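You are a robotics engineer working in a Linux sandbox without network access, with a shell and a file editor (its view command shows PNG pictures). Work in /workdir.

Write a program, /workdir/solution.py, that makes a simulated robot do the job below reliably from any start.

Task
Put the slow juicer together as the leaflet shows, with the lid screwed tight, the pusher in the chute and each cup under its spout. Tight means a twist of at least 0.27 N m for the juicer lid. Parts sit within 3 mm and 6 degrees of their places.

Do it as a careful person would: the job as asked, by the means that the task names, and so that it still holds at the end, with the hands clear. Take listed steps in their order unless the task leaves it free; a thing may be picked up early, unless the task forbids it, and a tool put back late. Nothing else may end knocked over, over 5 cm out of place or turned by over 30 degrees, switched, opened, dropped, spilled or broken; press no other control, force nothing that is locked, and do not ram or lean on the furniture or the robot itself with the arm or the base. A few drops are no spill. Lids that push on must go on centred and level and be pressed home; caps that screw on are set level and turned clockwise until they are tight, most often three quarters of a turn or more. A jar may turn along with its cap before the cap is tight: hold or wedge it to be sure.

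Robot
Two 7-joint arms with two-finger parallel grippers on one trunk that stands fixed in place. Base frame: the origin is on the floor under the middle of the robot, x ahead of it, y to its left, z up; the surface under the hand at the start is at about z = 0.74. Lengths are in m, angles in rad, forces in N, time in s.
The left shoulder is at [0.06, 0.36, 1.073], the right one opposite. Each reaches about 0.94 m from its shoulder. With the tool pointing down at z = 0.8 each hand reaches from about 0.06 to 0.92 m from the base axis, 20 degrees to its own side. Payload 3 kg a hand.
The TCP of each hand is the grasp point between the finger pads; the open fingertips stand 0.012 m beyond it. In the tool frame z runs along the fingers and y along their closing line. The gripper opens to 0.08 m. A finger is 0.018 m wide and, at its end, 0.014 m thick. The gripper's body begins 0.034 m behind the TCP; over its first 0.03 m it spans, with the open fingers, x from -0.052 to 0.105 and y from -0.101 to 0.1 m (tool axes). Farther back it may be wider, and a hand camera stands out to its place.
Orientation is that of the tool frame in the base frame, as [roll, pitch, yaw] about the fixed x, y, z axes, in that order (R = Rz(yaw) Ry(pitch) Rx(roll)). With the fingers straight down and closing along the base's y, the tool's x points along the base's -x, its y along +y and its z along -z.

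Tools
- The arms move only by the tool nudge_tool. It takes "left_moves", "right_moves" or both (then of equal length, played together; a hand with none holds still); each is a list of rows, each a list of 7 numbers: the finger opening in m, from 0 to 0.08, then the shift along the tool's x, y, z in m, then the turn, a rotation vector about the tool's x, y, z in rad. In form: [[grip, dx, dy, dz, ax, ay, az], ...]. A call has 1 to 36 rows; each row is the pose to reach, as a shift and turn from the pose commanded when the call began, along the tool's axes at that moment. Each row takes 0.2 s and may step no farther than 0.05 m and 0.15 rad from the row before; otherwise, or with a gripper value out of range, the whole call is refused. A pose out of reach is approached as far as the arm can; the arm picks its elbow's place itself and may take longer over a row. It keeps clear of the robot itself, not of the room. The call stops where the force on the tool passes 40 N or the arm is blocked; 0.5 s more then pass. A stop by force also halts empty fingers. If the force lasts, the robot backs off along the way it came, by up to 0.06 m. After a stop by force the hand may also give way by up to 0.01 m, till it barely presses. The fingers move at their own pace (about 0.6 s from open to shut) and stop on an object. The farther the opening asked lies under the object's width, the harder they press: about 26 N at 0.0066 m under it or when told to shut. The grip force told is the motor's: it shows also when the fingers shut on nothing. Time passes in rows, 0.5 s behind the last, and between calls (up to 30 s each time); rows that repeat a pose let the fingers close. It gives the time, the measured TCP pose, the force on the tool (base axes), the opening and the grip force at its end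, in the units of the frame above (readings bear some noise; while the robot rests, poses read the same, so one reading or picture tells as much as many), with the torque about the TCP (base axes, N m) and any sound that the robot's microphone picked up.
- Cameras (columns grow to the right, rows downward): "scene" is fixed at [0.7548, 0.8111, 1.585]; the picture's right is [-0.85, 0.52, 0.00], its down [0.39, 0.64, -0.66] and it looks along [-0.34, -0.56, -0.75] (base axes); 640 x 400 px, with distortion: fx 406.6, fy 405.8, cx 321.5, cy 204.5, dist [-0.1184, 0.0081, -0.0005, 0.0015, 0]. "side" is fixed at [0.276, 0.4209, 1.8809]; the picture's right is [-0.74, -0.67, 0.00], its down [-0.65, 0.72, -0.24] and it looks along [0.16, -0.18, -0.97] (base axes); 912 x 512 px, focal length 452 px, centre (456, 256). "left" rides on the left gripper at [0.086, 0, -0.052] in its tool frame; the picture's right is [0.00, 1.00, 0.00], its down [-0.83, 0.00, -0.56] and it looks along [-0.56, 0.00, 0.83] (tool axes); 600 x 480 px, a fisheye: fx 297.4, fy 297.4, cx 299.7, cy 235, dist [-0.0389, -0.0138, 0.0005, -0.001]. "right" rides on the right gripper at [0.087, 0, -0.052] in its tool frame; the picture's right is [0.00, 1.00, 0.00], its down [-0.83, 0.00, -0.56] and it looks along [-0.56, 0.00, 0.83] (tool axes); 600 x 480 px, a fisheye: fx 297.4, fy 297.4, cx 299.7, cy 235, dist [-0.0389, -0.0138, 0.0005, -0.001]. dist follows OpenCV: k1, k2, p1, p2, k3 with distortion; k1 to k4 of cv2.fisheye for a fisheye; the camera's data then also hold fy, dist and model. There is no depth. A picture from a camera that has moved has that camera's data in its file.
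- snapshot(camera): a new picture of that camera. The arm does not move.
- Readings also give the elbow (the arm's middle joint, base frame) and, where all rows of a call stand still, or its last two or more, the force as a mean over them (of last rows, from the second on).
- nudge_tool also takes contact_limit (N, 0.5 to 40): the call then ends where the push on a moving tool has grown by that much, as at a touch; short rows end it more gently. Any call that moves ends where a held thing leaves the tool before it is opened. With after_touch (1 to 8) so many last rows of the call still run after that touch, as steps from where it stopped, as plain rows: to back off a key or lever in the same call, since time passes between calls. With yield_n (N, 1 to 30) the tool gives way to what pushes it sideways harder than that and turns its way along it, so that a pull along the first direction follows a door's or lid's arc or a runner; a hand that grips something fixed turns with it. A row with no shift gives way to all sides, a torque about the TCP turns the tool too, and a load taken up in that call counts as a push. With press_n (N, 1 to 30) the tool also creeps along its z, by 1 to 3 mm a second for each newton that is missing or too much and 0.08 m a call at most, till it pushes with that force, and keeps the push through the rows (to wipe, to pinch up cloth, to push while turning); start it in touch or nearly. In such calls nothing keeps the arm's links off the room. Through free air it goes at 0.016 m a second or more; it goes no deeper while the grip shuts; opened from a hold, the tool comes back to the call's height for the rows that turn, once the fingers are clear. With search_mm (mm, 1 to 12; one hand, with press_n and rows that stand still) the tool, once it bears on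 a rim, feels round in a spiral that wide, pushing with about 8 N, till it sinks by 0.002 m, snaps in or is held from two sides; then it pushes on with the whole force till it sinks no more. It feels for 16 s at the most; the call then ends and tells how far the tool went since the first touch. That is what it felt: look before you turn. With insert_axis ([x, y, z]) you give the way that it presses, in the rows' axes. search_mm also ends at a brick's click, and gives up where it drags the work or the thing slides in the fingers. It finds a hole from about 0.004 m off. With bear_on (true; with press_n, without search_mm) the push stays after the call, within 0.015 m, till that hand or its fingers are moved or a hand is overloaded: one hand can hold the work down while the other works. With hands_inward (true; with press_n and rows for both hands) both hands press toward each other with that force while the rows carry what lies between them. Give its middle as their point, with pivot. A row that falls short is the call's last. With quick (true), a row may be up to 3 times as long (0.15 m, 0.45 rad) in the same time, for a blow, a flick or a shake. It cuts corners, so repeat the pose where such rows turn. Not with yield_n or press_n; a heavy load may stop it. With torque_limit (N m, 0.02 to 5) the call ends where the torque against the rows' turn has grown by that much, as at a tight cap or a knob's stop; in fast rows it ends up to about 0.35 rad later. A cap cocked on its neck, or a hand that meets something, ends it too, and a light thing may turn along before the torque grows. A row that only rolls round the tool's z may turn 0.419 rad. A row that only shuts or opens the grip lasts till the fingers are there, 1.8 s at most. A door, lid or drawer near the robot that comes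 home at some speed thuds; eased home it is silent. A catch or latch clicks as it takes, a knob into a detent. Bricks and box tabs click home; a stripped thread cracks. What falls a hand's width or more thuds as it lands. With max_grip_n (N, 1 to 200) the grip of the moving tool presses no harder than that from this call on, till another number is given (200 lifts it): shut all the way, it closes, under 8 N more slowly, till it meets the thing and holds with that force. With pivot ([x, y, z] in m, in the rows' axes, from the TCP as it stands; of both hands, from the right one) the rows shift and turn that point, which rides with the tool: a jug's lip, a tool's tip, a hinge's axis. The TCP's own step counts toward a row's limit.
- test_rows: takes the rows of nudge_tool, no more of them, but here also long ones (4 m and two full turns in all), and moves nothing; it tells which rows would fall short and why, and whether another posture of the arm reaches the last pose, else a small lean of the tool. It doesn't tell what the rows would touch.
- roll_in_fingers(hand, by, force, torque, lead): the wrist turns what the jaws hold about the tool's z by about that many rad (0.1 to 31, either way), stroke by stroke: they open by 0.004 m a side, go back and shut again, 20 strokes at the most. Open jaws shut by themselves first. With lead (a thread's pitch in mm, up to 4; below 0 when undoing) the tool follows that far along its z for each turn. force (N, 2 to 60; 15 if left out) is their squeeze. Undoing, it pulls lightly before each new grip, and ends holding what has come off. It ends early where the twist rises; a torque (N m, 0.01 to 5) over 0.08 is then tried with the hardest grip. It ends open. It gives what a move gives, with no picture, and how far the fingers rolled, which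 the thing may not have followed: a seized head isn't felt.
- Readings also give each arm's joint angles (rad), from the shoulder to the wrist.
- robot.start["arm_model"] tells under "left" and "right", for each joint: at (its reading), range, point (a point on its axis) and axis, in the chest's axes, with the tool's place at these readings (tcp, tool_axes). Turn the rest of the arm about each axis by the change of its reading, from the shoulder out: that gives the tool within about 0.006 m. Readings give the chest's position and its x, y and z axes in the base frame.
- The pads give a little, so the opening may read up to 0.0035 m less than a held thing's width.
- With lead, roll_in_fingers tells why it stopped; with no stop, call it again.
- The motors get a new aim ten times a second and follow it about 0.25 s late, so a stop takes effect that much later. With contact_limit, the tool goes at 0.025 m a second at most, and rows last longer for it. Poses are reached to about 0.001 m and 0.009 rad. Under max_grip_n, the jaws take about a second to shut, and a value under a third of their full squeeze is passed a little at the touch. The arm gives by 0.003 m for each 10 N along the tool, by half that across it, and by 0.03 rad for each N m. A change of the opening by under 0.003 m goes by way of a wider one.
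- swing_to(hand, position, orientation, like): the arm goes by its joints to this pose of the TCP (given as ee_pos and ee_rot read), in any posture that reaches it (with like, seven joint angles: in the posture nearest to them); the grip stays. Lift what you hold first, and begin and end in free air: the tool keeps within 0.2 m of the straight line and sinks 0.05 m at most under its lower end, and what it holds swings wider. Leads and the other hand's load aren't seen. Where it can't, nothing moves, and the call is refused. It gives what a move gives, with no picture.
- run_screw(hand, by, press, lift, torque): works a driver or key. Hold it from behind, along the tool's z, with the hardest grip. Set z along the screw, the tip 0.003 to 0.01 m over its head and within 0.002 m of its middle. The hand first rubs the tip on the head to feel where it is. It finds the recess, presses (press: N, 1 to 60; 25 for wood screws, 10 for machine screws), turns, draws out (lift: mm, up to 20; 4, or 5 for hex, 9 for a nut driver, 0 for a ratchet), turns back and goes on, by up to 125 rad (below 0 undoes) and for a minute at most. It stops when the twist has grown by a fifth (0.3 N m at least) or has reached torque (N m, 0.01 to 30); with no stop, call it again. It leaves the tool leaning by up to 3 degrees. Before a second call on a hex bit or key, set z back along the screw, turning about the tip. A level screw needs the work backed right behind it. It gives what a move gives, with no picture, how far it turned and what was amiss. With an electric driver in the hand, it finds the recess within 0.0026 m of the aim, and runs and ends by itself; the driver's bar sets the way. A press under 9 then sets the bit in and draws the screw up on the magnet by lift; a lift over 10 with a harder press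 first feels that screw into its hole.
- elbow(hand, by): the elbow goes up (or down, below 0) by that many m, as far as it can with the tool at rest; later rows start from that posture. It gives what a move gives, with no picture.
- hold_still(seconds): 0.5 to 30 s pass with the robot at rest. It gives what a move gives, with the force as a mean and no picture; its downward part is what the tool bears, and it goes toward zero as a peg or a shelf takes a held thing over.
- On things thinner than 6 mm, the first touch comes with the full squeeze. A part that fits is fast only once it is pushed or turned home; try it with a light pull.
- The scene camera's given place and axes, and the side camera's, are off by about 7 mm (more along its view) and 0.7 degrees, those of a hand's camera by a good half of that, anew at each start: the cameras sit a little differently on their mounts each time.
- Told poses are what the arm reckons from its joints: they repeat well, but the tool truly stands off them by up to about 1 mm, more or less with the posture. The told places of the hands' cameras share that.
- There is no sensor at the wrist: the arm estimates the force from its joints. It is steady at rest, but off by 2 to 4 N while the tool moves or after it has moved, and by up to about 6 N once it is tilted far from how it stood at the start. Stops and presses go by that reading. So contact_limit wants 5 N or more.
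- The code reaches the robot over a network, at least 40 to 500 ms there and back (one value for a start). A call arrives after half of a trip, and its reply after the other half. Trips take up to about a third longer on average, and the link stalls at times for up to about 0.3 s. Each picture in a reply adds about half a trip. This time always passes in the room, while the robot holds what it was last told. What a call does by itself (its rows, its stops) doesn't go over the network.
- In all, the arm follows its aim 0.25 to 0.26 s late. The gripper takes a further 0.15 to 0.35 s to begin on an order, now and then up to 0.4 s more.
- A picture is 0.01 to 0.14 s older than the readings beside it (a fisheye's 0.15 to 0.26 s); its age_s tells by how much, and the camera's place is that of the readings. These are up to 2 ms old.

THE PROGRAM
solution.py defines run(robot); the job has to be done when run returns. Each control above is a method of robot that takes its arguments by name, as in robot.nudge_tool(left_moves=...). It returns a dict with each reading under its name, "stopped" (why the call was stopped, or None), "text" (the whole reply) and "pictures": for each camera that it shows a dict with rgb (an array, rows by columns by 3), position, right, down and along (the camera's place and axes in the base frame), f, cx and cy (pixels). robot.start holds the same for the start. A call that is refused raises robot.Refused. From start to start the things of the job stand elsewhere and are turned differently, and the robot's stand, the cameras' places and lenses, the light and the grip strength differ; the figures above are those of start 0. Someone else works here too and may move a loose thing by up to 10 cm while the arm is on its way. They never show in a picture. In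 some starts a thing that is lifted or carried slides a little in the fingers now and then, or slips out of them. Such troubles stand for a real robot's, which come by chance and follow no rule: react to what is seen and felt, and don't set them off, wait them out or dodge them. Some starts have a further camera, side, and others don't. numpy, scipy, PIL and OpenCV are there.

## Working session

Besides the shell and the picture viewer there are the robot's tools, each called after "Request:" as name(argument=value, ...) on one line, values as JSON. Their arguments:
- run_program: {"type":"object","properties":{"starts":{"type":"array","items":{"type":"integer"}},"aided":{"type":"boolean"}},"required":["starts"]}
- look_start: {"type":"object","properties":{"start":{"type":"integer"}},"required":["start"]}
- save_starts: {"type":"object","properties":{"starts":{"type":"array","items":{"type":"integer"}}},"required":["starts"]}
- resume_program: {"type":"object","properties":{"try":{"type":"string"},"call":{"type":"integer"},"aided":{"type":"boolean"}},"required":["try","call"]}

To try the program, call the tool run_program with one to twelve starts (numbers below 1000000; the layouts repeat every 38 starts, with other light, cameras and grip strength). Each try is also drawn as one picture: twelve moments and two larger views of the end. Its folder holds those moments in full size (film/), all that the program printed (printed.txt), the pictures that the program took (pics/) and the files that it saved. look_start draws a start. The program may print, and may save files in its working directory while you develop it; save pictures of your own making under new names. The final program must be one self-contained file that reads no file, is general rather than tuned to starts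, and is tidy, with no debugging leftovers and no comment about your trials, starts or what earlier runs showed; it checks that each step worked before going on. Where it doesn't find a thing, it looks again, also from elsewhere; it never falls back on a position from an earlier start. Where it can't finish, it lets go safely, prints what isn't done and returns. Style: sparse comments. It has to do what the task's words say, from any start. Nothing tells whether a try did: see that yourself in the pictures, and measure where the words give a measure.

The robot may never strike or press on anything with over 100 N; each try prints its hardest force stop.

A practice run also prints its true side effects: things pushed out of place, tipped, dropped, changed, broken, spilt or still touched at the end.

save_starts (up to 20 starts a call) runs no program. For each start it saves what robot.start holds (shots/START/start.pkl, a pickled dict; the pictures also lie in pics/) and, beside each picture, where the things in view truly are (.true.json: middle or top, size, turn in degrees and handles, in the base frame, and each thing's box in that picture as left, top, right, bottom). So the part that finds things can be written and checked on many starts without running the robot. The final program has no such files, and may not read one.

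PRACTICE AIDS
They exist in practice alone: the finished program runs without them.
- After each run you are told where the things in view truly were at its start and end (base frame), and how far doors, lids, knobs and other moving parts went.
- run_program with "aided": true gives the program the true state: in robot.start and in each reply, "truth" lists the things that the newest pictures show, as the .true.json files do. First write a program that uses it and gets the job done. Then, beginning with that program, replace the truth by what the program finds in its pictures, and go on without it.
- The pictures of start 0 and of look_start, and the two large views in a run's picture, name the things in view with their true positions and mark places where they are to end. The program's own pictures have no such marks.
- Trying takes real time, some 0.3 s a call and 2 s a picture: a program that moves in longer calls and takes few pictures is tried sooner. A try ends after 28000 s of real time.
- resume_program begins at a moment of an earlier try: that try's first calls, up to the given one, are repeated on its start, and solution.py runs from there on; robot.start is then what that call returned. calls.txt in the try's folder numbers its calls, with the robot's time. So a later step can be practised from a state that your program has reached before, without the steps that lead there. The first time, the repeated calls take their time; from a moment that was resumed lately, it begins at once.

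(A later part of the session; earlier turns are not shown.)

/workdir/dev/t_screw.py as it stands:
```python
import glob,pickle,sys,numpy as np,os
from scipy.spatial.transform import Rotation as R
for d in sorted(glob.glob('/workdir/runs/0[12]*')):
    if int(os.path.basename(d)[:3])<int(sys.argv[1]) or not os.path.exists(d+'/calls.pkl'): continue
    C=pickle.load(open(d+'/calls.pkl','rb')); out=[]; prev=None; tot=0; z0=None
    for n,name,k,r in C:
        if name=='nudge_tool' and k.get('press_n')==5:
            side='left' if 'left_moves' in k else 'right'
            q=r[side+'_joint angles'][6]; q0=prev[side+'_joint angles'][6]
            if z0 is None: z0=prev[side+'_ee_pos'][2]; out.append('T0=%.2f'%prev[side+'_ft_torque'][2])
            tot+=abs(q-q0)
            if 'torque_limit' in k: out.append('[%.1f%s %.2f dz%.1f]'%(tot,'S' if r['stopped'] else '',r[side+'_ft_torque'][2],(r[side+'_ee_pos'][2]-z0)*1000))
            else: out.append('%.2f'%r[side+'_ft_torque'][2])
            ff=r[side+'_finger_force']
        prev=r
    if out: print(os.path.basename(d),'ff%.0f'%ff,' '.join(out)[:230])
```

Request:
run_program(starts=[97,98,114,115,116,117,118,119,120,121,122,123], aided=true)

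```text
start 97: the program ran to its end; ended at 631 s after 354 calls; force stops 0; side effects: none; picture: runs/029_start97/film.png
truly, at the start (base frame, m): juice cup middle [0.336, -0.046, 0.779], turned -2.0 degrees; pulp cup middle [0.327, -0.346, 0.79], turned 122.0 degrees; juicer bowl middle [0.587, 0.216, 0.777], turned 80.0 degrees; shaft seal middle [0.765, -0.475, 0.745], turned -164.0 degrees; wiper cage middle [0.42, 0.359, 0.782], turned 71.0 degrees; sieve basket middle [0.331, 0.056, 0.778], turned -19.0 degrees; auger middle [0.36, -0.171, 0.782], turned -80.0 degrees; pusher middle [0.359, -0.437, 0.785], turned 121.0 degrees; juicer lid middle [0.504, -0.44, 0.804], turned -157.0 degrees; juicer basket board middle [0.495, 0.263, 0.745], turned -90.0 degrees; slow juicer base middle [0.515, -0.05, 0.808], turned -90.0 degrees; bearing block middle [0.795, 0.227, 1.419], turned -90.0 degrees; juicer lid board middle [0.469, -0.337, 0.745], turned -90.0 degrees; bearing block middle [0.837, 0.227, 1.419], turned -90.0 degrees; slow juicer leaflet middle [0.826, -0.051, 0.873], turned -93.0 degrees; bearing block middle [0.879, 0.227, 1.419], turned -90.0 degrees
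truly, at the end (base frame, m): juice cup middle [0.516, 0.042, 0.787], turned -39.0 degrees; pulp cup middle [0.515, -0.145, 0.787], turned 59.0 degrees; juicer bowl middle [0.515, -0.051, 0.871], turned -91.0 degrees; shaft seal middle [0.515, -0.05, 0.854], turned -127.0 degrees; wiper cage middle [0.515, -0.05, 0.88], turned -1.0 degrees; sieve basket middle [0.515, -0.051, 0.887], turned -2.0 degrees; auger middle [0.515, -0.05, 0.901], turned -31.0 degrees; pusher middle [0.515, -0.051, 0.985], turned -165.0 degrees; juicer lid middle [0.515, -0.051, 0.94], turned 110.0 degrees

start 98: the program ran to its end; ended at 819 s after 403 calls; force stops 0; side effects: none; picture: runs/029_start98/film.png
truly, at the start (base frame, m): juice cup middle [0.335, -0.248, 0.784], turned 148.0 degrees; pulp cup middle [0.297, -0.419, 0.784], turned 96.0 degrees; juicer bowl middle [0.619, 0.28, 0.777], turned -163.0 degrees; shaft seal middle [0.38, -0.348, 0.756], turned 140.0 degrees; wiper cage middle [0.435, 0.357, 0.778], turned -79.0 degrees; sieve basket middle [0.367, -0.068, 0.778], turned 166.0 degrees; auger middle [0.614, -0.494, 0.793], turned -111.0 degrees; pusher middle [0.483, -0.58, 0.762], turned -178.0 degrees; juicer lid middle [0.577, -0.325, 0.804], turned 35.0 degrees; slow juicer base middle [0.515, -0.1, 0.808], turned -90.0 degrees; juicer basket board middle [0.489, 0.201, 0.745], turned -84.0 degrees; juicer lid board middle [0.475, -0.394, 0.745], turned -83.0 degrees
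truly, at the end (base frame, m): juice cup middle [0.515, -0.008, 0.787], turned -157.0 degrees; pulp cup middle [0.516, -0.192, 0.787], turned -69.0 degrees; juicer bowl middle [0.515, -0.099, 0.871], turned -91.0 degrees; shaft seal middle [0.515, -0.099, 0.854], turned 178.0 degrees; wiper cage middle [0.514, -0.099, 0.88], turned -91.0 degrees; sieve basket middle [0.515, -0.1, 0.887], turned 117.0 degrees; auger middle [0.515, -0.1, 0.901], turned -92.0 degrees; pusher middle [0.516, -0.099, 0.985], turned -124.0 degrees; juicer lid middle [0.515, -0.099, 0.94], turned -90.0 degrees

start 114: the program ran to its end; ended at 671 s after 386 calls; force stops 0; side effects: none; picture: runs/029_start114/film.png
truly, at the start (base frame, m): juice cup middle [0.412, 0.205, 0.779], turned 163.0 degrees; pulp cup middle [0.461, -0.335, 0.784], turned 4.0 degrees; juicer bowl middle [0.588, 0.519, 0.777], turned -108.0 degrees; shaft seal middle [0.597, -0.292, 0.756], turned -62.0 degrees; wiper cage middle [0.397, 0.506, 0.782], turned -108.0 degrees; sieve basket middle [0.401, 0.344, 0.789], turned -49.0 degrees; auger middle [0.689, -0.273, 0.782], turned -69.0 degrees; pusher middle [0.365, -0.332, 0.774], turned -109.0 degrees; juicer lid middle [0.544, -0.141, 0.804], turned 81.0 degrees; juicer basket board middle [0.518, 0.414, 0.745], turned -97.0 degrees; juicer lid board middle [0.518, -0.183, 0.745], turned -93.0 degrees; slow juicer base middle [0.565, 0.1, 0.808], turned -90.0 degrees; slow juicer leaflet middle [0.83, 0.116, 0.873], turned -95.0 degrees
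truly, at the end (base frame, m): juice cup middle [0.565, 0.192, 0.787], turned 122.0 degrees; pulp cup middle [0.565, 0.005, 0.787], turned 118.0 degrees; juicer bowl middle [0.565, 0.1, 0.871], turned -91.0 degrees; shaft seal middle [0.565, 0.1, 0.854], turned 54.0 degrees; wiper cage middle [0.565, 0.1, 0.88], turned 178.0 degrees; sieve basket middle [0.566, 0.1, 0.887], turned -86.0 degrees; auger middle [0.565, 0.1, 0.901], turned -90.0 degrees; pusher middle [0.565, 0.1, 0.985], turned -33.0 degrees; juicer lid middle [0.565, 0.1, 0.94], turned -29.0 degrees
pulp cup: the pulp cup slipped out of the fingers
auger: the auger slipped out of the fingers

start 115: the program ran to its end; ended at 649 s after 381 calls; force stops 0; side effects: none; picture: runs/029_start115/film.png
truly, at the start (base frame, m): juice cup middle [0.452, -0.042, 0.779], turned -19.0 degrees; pulp cup middle [0.481, -0.248, 0.79], turned -100.0 degrees; juicer bowl middle [0.679, 0.297, 0.777], turned -47.0 degrees; shaft seal middle [0.49, -0.149, 0.745], turned 120.0 degrees; wiper cage middle [0.429, 0.36, 0.779], turned -100.0 degrees; sieve basket middle [0.393, 0.099, 0.778], turned -125.0 degrees; auger middle [0.464, -0.578, 0.768], turned 179.0 degrees; pusher middle [0.689, -0.526, 0.774], turned -4.0 degrees; juicer lid middle [0.607, -0.325, 0.804], turned 81.0 degrees; juicer basket board middle [0.568, 0.245, 0.745], turned -94.0 degrees; slow juicer base middle [0.615, -0.05, 0.808], turned -90.0 degrees; juicer lid board middle [0.594, -0.364, 0.745], turned -96.0 degrees; bearing block middle [0.895, 0.227, 1.419], turned -90.0 degrees
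truly, at the end (base frame, m): juice cup middle [0.615, 0.042, 0.787], turned -82.0 degrees; pulp cup middle [0.615, -0.142, 0.787], turned -17.0 degrees; juicer bowl middle [0.615, -0.05, 0.871], turned -91.0 degrees; shaft seal middle [0.615, -0.05, 0.854], turned 172.0 degrees; wiper cage middle [0.615, -0.051, 0.88], turned -91.0 degrees; sieve basket middle [0.616, -0.051, 0.887], turned -134.0 degrees; auger middle [0.615, -0.05, 0.901], turned -147.0 degrees; pusher middle [0.616, -0.05, 0.985], turned 30.0 degrees; juicer lid middle [0.615, -0.05, 0.94], turned -31.0 degrees
auger: the auger has moved

start 116: the program ran to its end; ended at 969 s after 546 calls; force stops 0; side effects: none; picture: runs/029_start116/film.png
truly, at the start (base frame, m): juice cup middle [0.431, -0.127, 0.779], turned 161.0 degrees; pulp cup middle [0.431, -0.44, 0.79], turned -108.0 degrees; juicer bowl middle [0.657, 0.268, 0.777], turned 17.0 degrees; shaft seal middle [0.77, -0.415, 0.745], turned -43.0 degrees; wiper cage middle [0.428, 0.271, 0.782], turned 55.0 degrees; sieve basket middle [0.46, 0.099, 0.789], turned -40.0 degrees; auger middle [0.701, -0.623, 0.768], turned -170.0 degrees; pusher middle [0.57, -0.458, 0.785], turned -147.0 degrees; juicer lid middle [0.658, -0.329, 0.804], turned -69.0 degrees; juicer lid board middle [0.557, -0.415, 0.745], turned -86.0 degrees; juicer basket board middle [0.552, 0.189, 0.745], turned -91.0 degrees; slow juicer base middle [0.615, -0.1, 0.808], turned -90.0 degrees; bearing block middle [0.895, 0.177, 1.419], turned -90.0 degrees; slow juicer leaflet middle [0.882, -0.074, 0.873], turned -82.0 degrees; bearing block middle [0.937, 0.177, 1.419], turned -90.0 degrees
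truly, at the end (base frame, m): juice cup middle [0.616, -0.008, 0.787], turned -164.0 degrees; pulp cup middle [0.616, -0.193, 0.787], turned -71.0 degrees; juicer bowl middle [0.615, -0.1, 0.871], turned -91.0 degrees; shaft seal middle [0.616, -0.1, 0.854], turned 25.0 degrees; wiper cage middle [0.615, -0.101, 0.88], turned 0.0 degrees; sieve basket middle [0.615, -0.1, 0.887], turned -36.0 degrees; auger middle [0.615, -0.1, 0.901], turned -92.0 degrees; pusher middle [0.615, -0.1, 0.985], turned -111.0 degrees; juicer lid middle [0.615, -0.1, 0.94], turned 177.0 degrees
sieve: the sieve has moved

start 117: the program ran to its end; ended at 710 s after 362 calls; force stops 0; side effects: none; picture: runs/029_start117/film.png
truly, at the start (base frame, m): juice cup middle [0.456, -0.011, 0.779], turned -94.0 degrees; pulp cup middle [0.395, -0.362, 0.784], turned 50.0 degrees; juicer bowl middle [0.507, 0.291, 0.777], turned -111.0 degrees; shaft seal middle [0.625, -0.298, 0.756], turned 166.0 degrees; wiper cage middle [0.551, 0.492, 0.779], turned -178.0 degrees; sieve basket middle [0.744, 0.196, 0.783], turned -91.0 degrees; auger middle [0.598, -0.483, 0.768], turned -171.0 degrees; pusher middle [0.774, -0.238, 0.774], turned 13.0 degrees; juicer lid middle [0.641, -0.207, 0.804], turned -87.0 degrees; juicer basket board middle [0.585, 0.345, 0.745], turned -88.0 degrees; juicer lid board middle [0.569, -0.265, 0.745], turned -87.0 degrees; slow juicer base middle [0.615, 0.05, 0.808], turned -90.0 degrees
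truly, at the end (base frame, m): juice cup middle [0.616, 0.142, 0.787], turned -68.0 degrees; pulp cup middle [0.615, -0.044, 0.787], turned -44.0 degrees; juicer bowl middle [0.615, 0.05, 0.871], turned -91.0 degrees; shaft seal middle [0.615, 0.05, 0.854], turned 168.0 degrees; wiper cage middle [0.615, 0.049, 0.88], turned 172.0 degrees; sieve basket middle [0.614, 0.049, 0.887], turned -153.0 degrees; auger middle [0.615, 0.05, 0.901], turned -33.0 degrees; pusher middle [0.615, 0.05, 0.985], turned 70.0 degrees; juicer lid middle [0.615, 0.05, 0.94], turned 163.0 degrees

start 118: the program ran to its end; ended at 700 s after 381 calls; force stops 0; side effects: none; picture: runs/029_start118/film.png
truly, at the start (base frame, m): juice cup middle [0.456, -0.352, 0.79], turned -4.0 degrees; pulp cup middle [0.424, -0.532, 0.779], turned -103.0 degrees; juicer bowl middle [0.472, 0.311, 0.777], turned 112.0 degrees; shaft seal middle [0.58, -0.354, 0.756], turned 124.0 degrees; wiper cage middle [0.31, 0.411, 0.778], turned 123.0 degrees; sieve basket middle [0.305, 0.015, 0.778], turned 149.0 degrees; auger middle [0.316, -0.525, 0.782], turned 71.0 degrees; pusher middle [0.372, -0.333, 0.785], turned 153.0 degrees; juicer lid middle [0.557, -0.251, 0.804], turned 95.0 degrees; juicer basket board middle [0.417, 0.247, 0.745], turned -98.0 degrees; slow juicer base middle [0.465, -0.05, 0.808], turned -90.0 degrees; bearing block middle [0.745, 0.227, 1.419], turned -90.0 degrees; slow juicer leaflet middle [0.755, -0.088, 0.873], turned -94.0 degrees; juicer lid board middle [0.439, -0.34, 0.745], turned -91.0 degrees; crank middle [0.801, 0.157, 1.458], turned -90.0 degrees; hopper board middle [0.875, 0.245, 1.447], turned -90.0 degrees
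truly, at the end (base frame, m): juice cup middle [0.465, 0.043, 0.787], turned 101.0 degrees; pulp cup middle [0.465, -0.142, 0.787], turned -39.0 degrees; juicer bowl middle [0.465, -0.05, 0.871], turned -91.0 degrees; shaft seal middle [0.466, -0.05, 0.854], turned 135.0 degrees; wiper cage middle [0.466, -0.051, 0.88], turned -1.0 degrees; sieve basket middle [0.466, -0.051, 0.887], turned 175.0 degrees; auger middle [0.465, -0.05, 0.901], turned -91.0 degrees; pusher middle [0.465, -0.05, 0.985], turned -178.0 degrees; juicer lid middle [0.465, -0.05, 0.94], turned -19.0 degrees
juice cup: the juice cup has moved

start 119: the program ran to its end; ended at 561 s after 339 calls; force stops 0; side effects: none; picture: runs/029_start119/film.png
truly, at the start (base frame, m): juice cup middle [0.355, -0.213, 0.79], turned -174.0 degrees; pulp cup middle [0.316, -0.059, 0.779], turned -41.0 degrees; juicer bowl middle [0.528, 0.453, 0.777], turned -99.0 degrees; shaft seal middle [0.422, -0.275, 0.756], turned 62.0 degrees; wiper cage middle [0.385, 0.454, 0.782], turned 83.0 degrees; sieve basket middle [0.442, 0.254, 0.789], turned 169.0 degrees; auger middle [0.473, -0.431, 0.782], turned -71.0 degrees; pusher middle [0.473, -0.141, 0.785], turned 126.0 degrees; juicer lid middle [0.64, -0.371, 0.799], turned 87.0 degrees; slow juicer base middle [0.515, 0.05, 0.808], turned -90.0 degrees; juicer lid board middle [0.49, -0.242, 0.745], turned -90.0 degrees; slow juicer leaflet middle [0.81, 0.08, 0.873], turned -78.0 degrees; bearing block middle [0.795, 0.327, 1.419], turned -90.0 degrees; juicer basket board middle [0.471, 0.357, 0.745], turned -96.0 degrees; bearing block middle [0.837, 0.327, 1.419], turned -90.0 degrees
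truly, at the end (base frame, m): juice cup middle [0.515, 0.143, 0.787], turned -154.0 degrees; pulp cup middle [0.516, -0.042, 0.787], turned -44.0 degrees; juicer bowl middle [0.515, 0.051, 0.871], turned -91.0 degrees; shaft seal middle [0.515, 0.05, 0.854], turned 78.0 degrees; wiper cage middle [0.515, 0.051, 0.88], turned -1.0 degrees; sieve basket middle [0.516, 0.05, 0.887], turned 137.0 degrees; auger middle [0.515, 0.05, 0.901], turned -30.0 degrees; pusher middle [0.515, 0.05, 0.985], turned 149.0 degrees; juicer lid middle [0.515, 0.051, 0.94], turned -10.0 degrees

start 120: the program ran to its end; ended at 663 s after 376 calls; force stops 0; side effects: none; picture: runs/029_start120/film.png
truly, at the start (base frame, m): juice cup middle [0.491, -0.395, 0.779], turned -10.0 degrees; pulp cup middle [0.504, -0.025, 0.779], turned -63.0 degrees; juicer bowl middle [0.801, 0.42, 0.777], turned -111.0 degrees; shaft seal middle [0.847, -0.31, 0.745], turned 151.0 degrees; wiper cage middle [0.553, 0.488, 0.78], turned 41.0 degrees; sieve basket middle [0.476, 0.185, 0.778], turned 26.0 degrees; auger middle [0.714, -0.415, 0.782], turned -6.0 degrees; pusher middle [0.625, -0.423, 0.762], turned -166.0 degrees; juicer lid middle [0.645, -0.169, 0.804], turned -151.0 degrees; slow juicer base middle [0.665, 0.05, 0.808], turned -90.0 degrees; juicer basket board middle [0.663, 0.355, 0.745], turned -96.0 degrees; juicer lid board middle [0.636, -0.235, 0.745], turned -90.0 degrees
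truly, at the end (base frame, m): juice cup middle [0.665, 0.142, 0.787], turned -36.0 degrees; pulp cup middle [0.664, -0.042, 0.787], turned -15.0 degrees; juicer bowl middle [0.665, 0.05, 0.871], turned -91.0 degrees; shaft seal middle [0.665, 0.051, 0.854], turned -137.0 degrees; wiper cage middle [0.665, 0.05, 0.88], turned -2.0 degrees; sieve basket middle [0.666, 0.05, 0.887], turned 21.0 degrees; auger middle [0.665, 0.05, 0.901], turned 29.0 degrees; pusher middle [0.666, 0.051, 0.985], turned -71.0 degrees; juicer lid middle [0.665, 0.05, 0.94], turned 89.0 degrees

start 121: the program ran to its end; ended at 634 s after 357 calls; force stops 0; side effects: none; picture: runs/029_start121/film.png
truly, at the start (base frame, m): juice cup middle [0.315, -0.173, 0.779], turned -179.0 degrees; pulp cup middle [0.285, -0.29, 0.779], turned -165.0 degrees; juicer bowl middle [0.476, 0.124, 0.777], turned -174.0 degrees; shaft seal middle [0.609, -0.456, 0.756], turned -23.0 degrees; wiper cage middle [0.39, 0.313, 0.782], turned 30.0 degrees; sieve basket middle [0.265, 0.046, 0.778], turned 138.0 degrees; auger middle [0.593, -0.175, 0.782], turned -1.0 degrees; pusher middle [0.449, -0.581, 0.774], turned 178.0 degrees; juicer lid middle [0.498, -0.338, 0.804], turned -116.0 degrees; juicer basket board middle [0.429, 0.2, 0.745], turned -99.0 degrees; slow juicer leaflet middle [0.783, -0.078, 0.873], turned -97.0 degrees; juicer lid board middle [0.466, -0.392, 0.745], turned -89.0 degrees; slow juicer base middle [0.465, -0.1, 0.808], turned -90.0 degrees
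truly, at the end (base frame, m): juice cup middle [0.465, -0.008, 0.787], turned -155.0 degrees; pulp cup middle [0.464, -0.191, 0.787], turned 63.0 degrees; juicer bowl middle [0.465, -0.101, 0.871], turned -91.0 degrees; shaft seal middle [0.466, -0.1, 0.854], turned -78.0 degrees; wiper cage middle [0.466, -0.1, 0.88], turned -2.0 degrees; sieve basket middle [0.466, -0.1, 0.887], turned 118.0 degrees; auger middle [0.465, -0.1, 0.901], turned -31.0 degrees; pusher middle [0.466, -0.1, 0.985], turned -126.0 degrees; juicer lid middle [0.465, -0.101, 0.94], turned 155.0 degrees

start 122: the program ran to its end; ended at 599 s after 356 calls; force stops 0; side effects: none; picture: runs/029_start122/film.png
truly, at the start (base frame, m): juice cup middle [0.469, -0.365, 0.79], turned -9.0 degrees; pulp cup middle [0.426, -0.141, 0.779], turned 45.0 degrees; juicer bowl middle [0.643, 0.338, 0.777], turned -19.0 degrees; shaft seal middle [0.637, -0.524, 0.751], turned -122.0 degrees; wiper cage middle [0.561, 0.165, 0.782], turned 92.0 degrees; sieve basket middle [0.377, -0.035, 0.778], turned 79.0 degrees; auger middle [0.682, -0.093, 0.782], turned 10.0 degrees; pusher middle [0.624, -0.453, 0.785], turned 117.0 degrees; juicer lid middle [0.665, -0.301, 0.804], turned -98.0 degrees; juicer lid board middle [0.55, -0.37, 0.745], turned -97.0 degrees; slow juicer base middle [0.565, -0.05, 0.808], turned -90.0 degrees; juicer basket board middle [0.547, 0.25, 0.745], turned -79.0 degrees; slow juicer leaflet middle [0.868, -0.065, 0.873], turned -82.0 degrees
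truly, at the end (base frame, m): juice cup middle [0.565, 0.044, 0.787], turned 36.0 degrees; pulp cup middle [0.566, -0.142, 0.787], turned 68.0 degrees; juicer bowl middle [0.565, -0.051, 0.871], turned -91.0 degrees; shaft seal middle [0.565, -0.05, 0.854], turned -25.0 degrees; wiper cage middle [0.566, -0.051, 0.88], turned 89.0 degrees; sieve basket middle [0.566, -0.051, 0.887], turned 92.0 degrees; auger middle [0.565, -0.05, 0.901], turned -90.0 degrees; pusher middle [0.566, -0.05, 0.985], turned 107.0 degrees; juicer lid middle [0.565, -0.051, 0.94], turned 154.0 degrees
seal: the seal slipped out of the fingers

start 123: the program ran to its end; ended at 691 s after 364 calls; force stops 0; side effects: none; picture: runs/029_start123/film.png
truly, at the start (base frame, m): juice cup middle [0.433, -0.333, 0.79], turned -157.0 degrees; pulp cup middle [0.343, -0.093, 0.779], turned 178.0 degrees; juicer bowl middle [0.612, 0.247, 0.777], turned 81.0 degrees; shaft seal middle [0.527, -0.405, 0.756], turned 89.0 degrees; wiper cage middle [0.336, 0.408, 0.782], turned 179.0 degrees; sieve basket middle [0.336, 0.088, 0.778], turned 173.0 degrees; auger middle [0.731, -0.291, 0.768], turned 78.0 degrees; pusher middle [0.591, -0.413, 0.785], turned 112.0 degrees; juicer lid middle [0.543, -0.235, 0.804], turned -77.0 degrees; slow juicer base middle [0.515, 0.0, 0.808], turned -90.0 degrees; juicer lid board middle [0.516, -0.299, 0.745], turned -84.0 degrees; juicer basket board middle [0.477, 0.315, 0.745], turned -93.0 degrees; slow juicer leaflet middle [0.82, -0.013, 0.873], turned -82.0 degrees; bearing block middle [0.795, 0.277, 1.419], turned -90.0 degrees
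truly, at the end (base frame, m): juice cup middle [0.516, 0.093, 0.787], turned -116.0 degrees; pulp cup middle [0.516, -0.092, 0.787], turned -169.0 degrees; juicer bowl middle [0.515, -0.001, 0.871], turned -91.0 degrees; shaft seal middle [0.515, -0.001, 0.854], turned 142.0 degrees; wiper cage middle [0.515, -0.001, 0.88], turned 89.0 degrees; sieve basket middle [0.515, -0.001, 0.887], turned 167.0 degrees; auger middle [0.515, 0.0, 0.901], turned -27.0 degrees; pusher middle [0.515, -0.001, 0.985], turned 119.0 degrees; juicer lid middle [0.515, -0.001, 0.94], turned -171.0 degrees
```

```bash
cd /workdir; cd dev; python3 t_screw.py 29; cd ..; grep -v "gauge\|target\|refresh\| \. " runs/029_start116/log.txt | cut -c1-190
```

```text
029_start114 ff39 T0=0.06 [1.5 -0.13 dz-1.5] [3.0 -0.04 dz-2.8] [4.3S -0.23 dz-4.1] 0.30 0.35 0.30 0.71
029_start115 ff39 T0=0.11 [1.5 -0.01 dz-1.4] [3.0 0.11 dz-2.8] [4.4S 0.08 dz-4.3] 0.50 0.58 0.56 1.09
029_start116 ff22 T0=-0.08 [1.6 0.00 dz-1.5] [3.1 -0.09 dz-2.7] [4.5S -0.15 dz-4.3] 0.35 0.26 0.31 0.40 0.35 0.23 0.18 0.02
029_start117 ff42 T0=0.25 [1.5 0.12 dz-1.5] [3.0 0.08 dz-3.2] [4.2S 0.06 dz-4.2] 0.43 0.46 0.71
029_start118 ff31 T0=-0.09 [1.6 0.02 dz-1.4] [3.2 -0.06 dz-1.9] [4.5S 0.02 dz-4.0] 0.38 0.38 0.47 0.52 0.78
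029_start119 ff32 T0=-0.11 [1.5 0.04 dz-1.4] [3.1 0.05 dz-2.9] [4.5S -0.04 dz-4.4] 0.38 0.37 0.58 0.53 0.44
029_start120 ff42 T0=0.21 [1.5 0.08 dz-1.6] [3.0 0.12 dz-2.8] [4.2S 0.10 dz-4.1] 0.47 0.50 0.49 0.63 0.71
029_start121 ff44 T0=-0.16 [1.6 0.01 dz-1.2] [3.1 0.12 dz-2.7] [4.5S 0.08 dz-4.2] 0.48 0.53 0.59 0.77
029_start122 ff41 T0=0.01 [1.6 -0.06 dz-1.2] [3.1 0.20 dz-2.5] [4.6 0.45 dz-3.8] 0.71
029_start123 ff34 T0=0.00 [1.6 0.04 dz-1.4] [3.1 0.16 dz-2.5] [4.5S 0.17 dz-4.3] 0.62 0.68 0.70 1.21
029_start97 ff26 T0=0.12 [1.6 0.05 dz-1.1] [3.1 -0.04 dz-2.6] [4.5S 0.12 dz-4.2] 0.44 0.53 0.62 0.40 0.59
029_start98 ff41 T0=0.15 [1.6 -0.08 dz-1.3] [3.2 0.16 dz-2.5] [4.7 0.36 dz-4.2] 1.12
  5     7  base p[ 613.  -106.4    0. ] t0.0 y-0 | err[-2. -6.  0.] true t0 y-90.0
 52    71  base p[ 615.4 -101.4    0. ] t0.0 y0 | err[ 0. -1.  0.] true t0 y-90.0
 52    71  juice cup p[ 431.8 -127.9   -0.2] t0.0 y1 | err[ 1. -1. -0.] true t0 y161.0
 52    71  pulp cup p[ 431.7 -440.6   10.8] t0.0 y-15 | err[ 1. -1. -0.] true t0 y-108.0
 52    71  bowl p[658.7 267.5  11. ] t0.0 y17 | err[ 2. -0. -0.] true t0 y17.0
 52    71  seal p[ 770.6 -416.8   -0.2] t0.0 y-12 | err[ 1. -2. -0.] true t0 y-43.0
 52    71  cage p[429.4 270.2  10.7] t0.0 y56 | err[ 1. -1. -0.] true t0 y55.0
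 52    71  sieve p[460.6  98.5  10.6] t0.0 y-2 | err[ 1. -0. -0.] true t0 y-40.0
 52    71  auger p[ 695.7 -584.1   20.6] t83.1 y27 | err[ 1. -2. -2.] true t83 y-170.0
 52    71  lid p[ 658.4 -330.7   10.6] t0.0 y3 | err[ 0. -2. -0.] true t0 y-69.0
 52    71  pusher p[ 570.3 -459.7   10.8] t0.0 y5 | err[ 0. -2. -0.] true t0 y-147.0
 52    71  sheet p[552.7 188.8  -0.1] t0.0 y-1
 52    71  sheet p[ 555.6 -416.5   -0.1] t0.0 y4
 52    71  sheet p[785.4 -96.4   0. ] t53.9 y12
 52    71  mount [ 5.9 -0.3  1.5] [-3.4 -1.1 -7.8]
 52    71  mount [-0.9 -0.7  4.5] [-0.4  1.6  2.1]
 52    71  ===== juice cup
 60   114    seen juice cup p[ 431.1 -128.1   -0. ] t0.0 y1 | err[ 0. -1. -0.] true t0 y161.0 merit [0.62, 0.45]
 60   114    plan ('0.8', 'left', 'p[ 431. -128.   70.] lean0 y-125', 'seat', 'p[615.  -8.  78.] lean0 y-90')
 71   137    took juice cup p[ 432.3 -127.6   -0.1] t0.0 y1 pre 0.70 w 54.6 q [ 0.77  0.59  0.15  1.96 -0.15  0.6  -1.17]
 81   150    pressed True proud 0.6
 84   154    sits True p[616.5  -8.6   8.6] t0.1 y36 | err[ 0. -0.  1.] true t0 y-164.0 off seat [ 0.1 -0.2  0.6] s0 0.83 max 0.83 k0
 84   154  ===== pulp cup
 97   178    seen pulp cup p[ 431.3 -440.2   11.4] t0.0 y-20 | err[ 0. -0.  0.] true t0 y-108.0 merit [0.79, 0.75]
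 97   178    plan ('0.8', 'right', 'p[ 431. -440.   81.] lean0 y34', 'seat', 'p[ 616. -194.   78.] lean0 y72')
103   187    took pulp cup p[ 431.2 -440.5   11.4] t0.0 y-20 pre 0.73 w 55.5 q [ 0.04  0.1  -0.24  2.79  0.09  0.25 -0.88]
111   198    pressed True proud 0.4
114   202    sits True p[ 615.1 -195.2    8. ] t0.4 y18 | err[-1. -2. -0.] true t0 y-71.0 off seat [ 0.1 -1.9  0. ] s0 0.75 max 0.75 k0
114   202  ===== bowl
126   224    seen bowl p[658.6 267.3  10.8] t0.0 y17 | err[ 2. -1. -0.] true t0 y17.0 merit [0.65, 0.58]
126   224    plan ('3.0', 'left', 'p[659. 316.  59.] lean0 y-1', 'seat', 'p[ 661. -115.  153.] lean0 y-108')
132   235    took bowl p[658.8 267.2  10.7] t0.0 y18 pre 0.59 w 3.3 q [ 0.05  0.59  0.02  2.01 -0.03  0.55  0.09]
143   253    pressed True proud 0.4
146   258    sits True p[ 616.7 -101.2  104.7] t0.2 y-90 | err[ 1. -1. -0.] true t0 y-91.0 off seat [ 0.2 -0.4 -0.7] s0 0.57 max 0.57 k0
146   258  ===== seal
157   280    seen seal p[ 770.5 -416.3   -0. ] t0.0 y-13 | err[ 0. -1. -0.] true t0 y-43.0 merit [0.76, 0.72]
157   280    plan ('5.6', 'right', 'p[ 770. -416.   14.] lean0 y5', 'seat', 'p[ 616. -101.  123.] lean0 y72')
163   291    took seal p[ 770.4 -416.    -0.1] t0.0 y-13 pre 0.74 w 31.2 q [-0.04  0.95 -0.04  1.46  0.05  0.73 -0.2 ]
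172   309    pressed True proud 4.5
175   313    sits True p[ 614.8 -102.   108.7] t0.1 y54 | err[-0. -1. -0.] true t0 y23.0 off seat [-0.  -0.6 -0.6] s0 0.72 max 0.72 k0
175   313  ===== cage
187   335    seen cage p[429.4 270.4  10.7] t0.0 y145 | err[ 1. -1. -0.] true t0 y55.0 merit [0.76, 0.74]
187   335    plan ('-0.1', 'left', 'p[454. 306.  75.] lean0 y-35', 'seat', 'p[ 659. -102.  173.] lean0 y-90')
193   346    took cage p[429.7 270.3  10.3] t0.0 y145 pre 0.70 w 4.5 q [ 0.1   0.16  0.03  2.72 -0.03  0.26 -0.45]
202   365    pressed True proud -1.1
205   369    sits True p[ 617.9 -101.   108.3] t0.2 y90 | err[ 1. -1. -1.] true t0 y0.0 off seat [ 3.1  0.4 -1. ] s0 0.54 max 0.54 k0
205   369  ===== sieve
211   378    seen sieve p[460.9  98.9  10.8] t0.0 y7 | err[ 1. -0. -0.] true t0 y-40.0 merit [0.74, 0.72]
211   378    plan ('-0.1', 'left', 'p[422.  94.  88.] lean0 y-83', 'seat', 'p[ 576. -101.  186.] lean0 y-90')
214   385    TROUBLE in take the sieve has moved sup 0.09
226   401    seen sieve p[474.5 186.4  11. ] t0.0 y12 | err[ 2. -1. -0.] true t0 y-39.0 merit [0.7, 0.69]
226   401    plan ('-0.1', 'left', 'p[437. 179.  88.] lean0 y-78', 'seat', 'p[ 576. -101.  186.] lean0 y-90')
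232   413    took sieve p[474.5 186.5  11. ] t0.1 y12 pre 0.72 w 3.3 q [ 0.44  0.16  0.01  2.66 -0.01  0.32 -0.91]
239   429    pressed False proud 8.2
246   439    pressed False proud 7.3
252   448    pressed False proud 9.7
258   458    pressed False proud 8.1
264   467    pressed False proud 9.4
270   477    pressed False proud 8.9
272   479    plan ('-0.2', 'left', 'p[577. -99. 186.] lean1 y-94', 'RELAY p[444.8 -61.4   0. ] t0.0 y-0', 'p[407. -59.  76.] lean1 y-94')
275   489    put_down
377   659    seen sieve p[445.1 -61.9  -0.1] t0.0 y-2 | err[ 0. -1. -0.] true t0 y-56.0 merit [0.52, 0.53]
377   659    plan ('0.1', 'left', 'p[409. -49.  77.] lean0 y-110', 'seat', 'p[ 576. -101.  186.] lean0 y-90')
388   682    took sieve p[446.  -61.1  -0.1] t0.0 y-2 pre 0.73 w 3.0 q [ 0.8   0.41  0.06  2.26 -0.06  0.47 -1.01]
399   701    pressed False proud 6.7
404   710    pressed False proud 7.4
410   719    pressed False proud 9.4
417   729    pressed True proud -0.6
420   734    sits True p[ 618.4 -101.3  108.7] t0.6 y21 | err[ 1. -1. -0.] true t0 y-36.0 off seat [ 3.5  0.2 -0.6] s0 0.71 max 0.71 k0
420   734  ===== auger
431   754    seen auger p[ 694.7 -582.2   22.1] t82.9 y9 | err[-0. -0. -1.] true t83 y-170.0 merit [0.5, 0.55]
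431   754    plan ('3.7', 'right', 'p[ 706. -658.   32.] lean0 y99', 'RELAY p[ 444.8 -141.4    0. ] t0.0 y37', 'p[ 445. -141.   78.] lean83 y126')
437   768    took auger p[ 694.  -581.1   22.1] t82.9 y9 pre 0.63 w 17.1 q [-0.61  0.93  0.22  1.47 -0.25  0.78 -2.02]
442   781    put_down
457   808    seen auger p[ 445.9 -142.7   -0.6] t0.0 y37 | err[-0. -2. -1.] true t0 y-130.0 merit [0.6, 0.48]
457   808    plan ('0.1', 'right', 'p[ 446. -143.   78.] lean0 y37', 'seat', 'p[ 615. -101.  198.] lean0 y72')
463   817    took auger p[ 445.9 -142.7   -0.6] t0.0 y37 pre 0.58 w 17.1 q [ 0.48  0.23  0.03  2.58 -0.02  0.32 -0.11]
471   833    pressed True proud -1.5
474   838    sits True p[ 615.5 -100.9  118.9] t1.1 y72 | err[ 0. -2. -0.] true t0 y-94.0 off seat [ 0.3  0.5 -0.4] s0 0.68 max 0.68 k0
474   838  ===== lid
480   848    seen lid p[ 658.  -330.6   10.8] t0.0 y5 | err[ 0. -2. -0.] true t0 y-69.0 merit [0.54, 0.53]
480   848    plan ('0.1', 'right', 'p[ 658. -331.  105.] lean0 y59', 'seat', 'p[ 615. -101.  245.] lean0 y-144')
486   858    took lid p[ 657.6 -330.6   10.6] t0.1 y5 pre 0.49 w 44.7 q [ 0.11  0.48 -0.06  2.04  0.04  0.62 -1.01]
494   875    pressed False proud 8.4
511   910    pressed True proud -4.9
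514   914    sits True p[ 615.9 -102.   146.3] t0.0 y-129 | err[ 1. -2. -1.] true t0 y177.0 off seat [ 0.6 -0.6 -5. ] s0 0.65 max 0.65 k0
514   914  ===== pusher
521   925    seen pusher p[ 570.1 -459.2   10.8] t0.0 y-0 | err[ 0. -1. -0.] true t0 y-147.0 merit [0.54, 0.61]
521   925    plan ('-0.1', 'right', 'p[ 570. -459.   74.] lean0 y36', 'seat', 'p[ 615. -101.  274.] lean0 y72')
527   934    took pusher p[ 569.2 -459.2   10.8] t0.0 y-0 pre 0.61 w 23.7 q [-0.25  0.38  0.05  2.33 -0.06  0.43 -0.78]
536   951    pressed True proud -0.7
539   956    sits True p[ 615.8 -101.   210.8] t0.5 y36 | err[ 1. -1. -0.] true t0 y-111.0 off seat [ 0.5  0.4 -0.3] s0 0.62 max 0.62 k0
546   968  END real 1553 cpu 134
```

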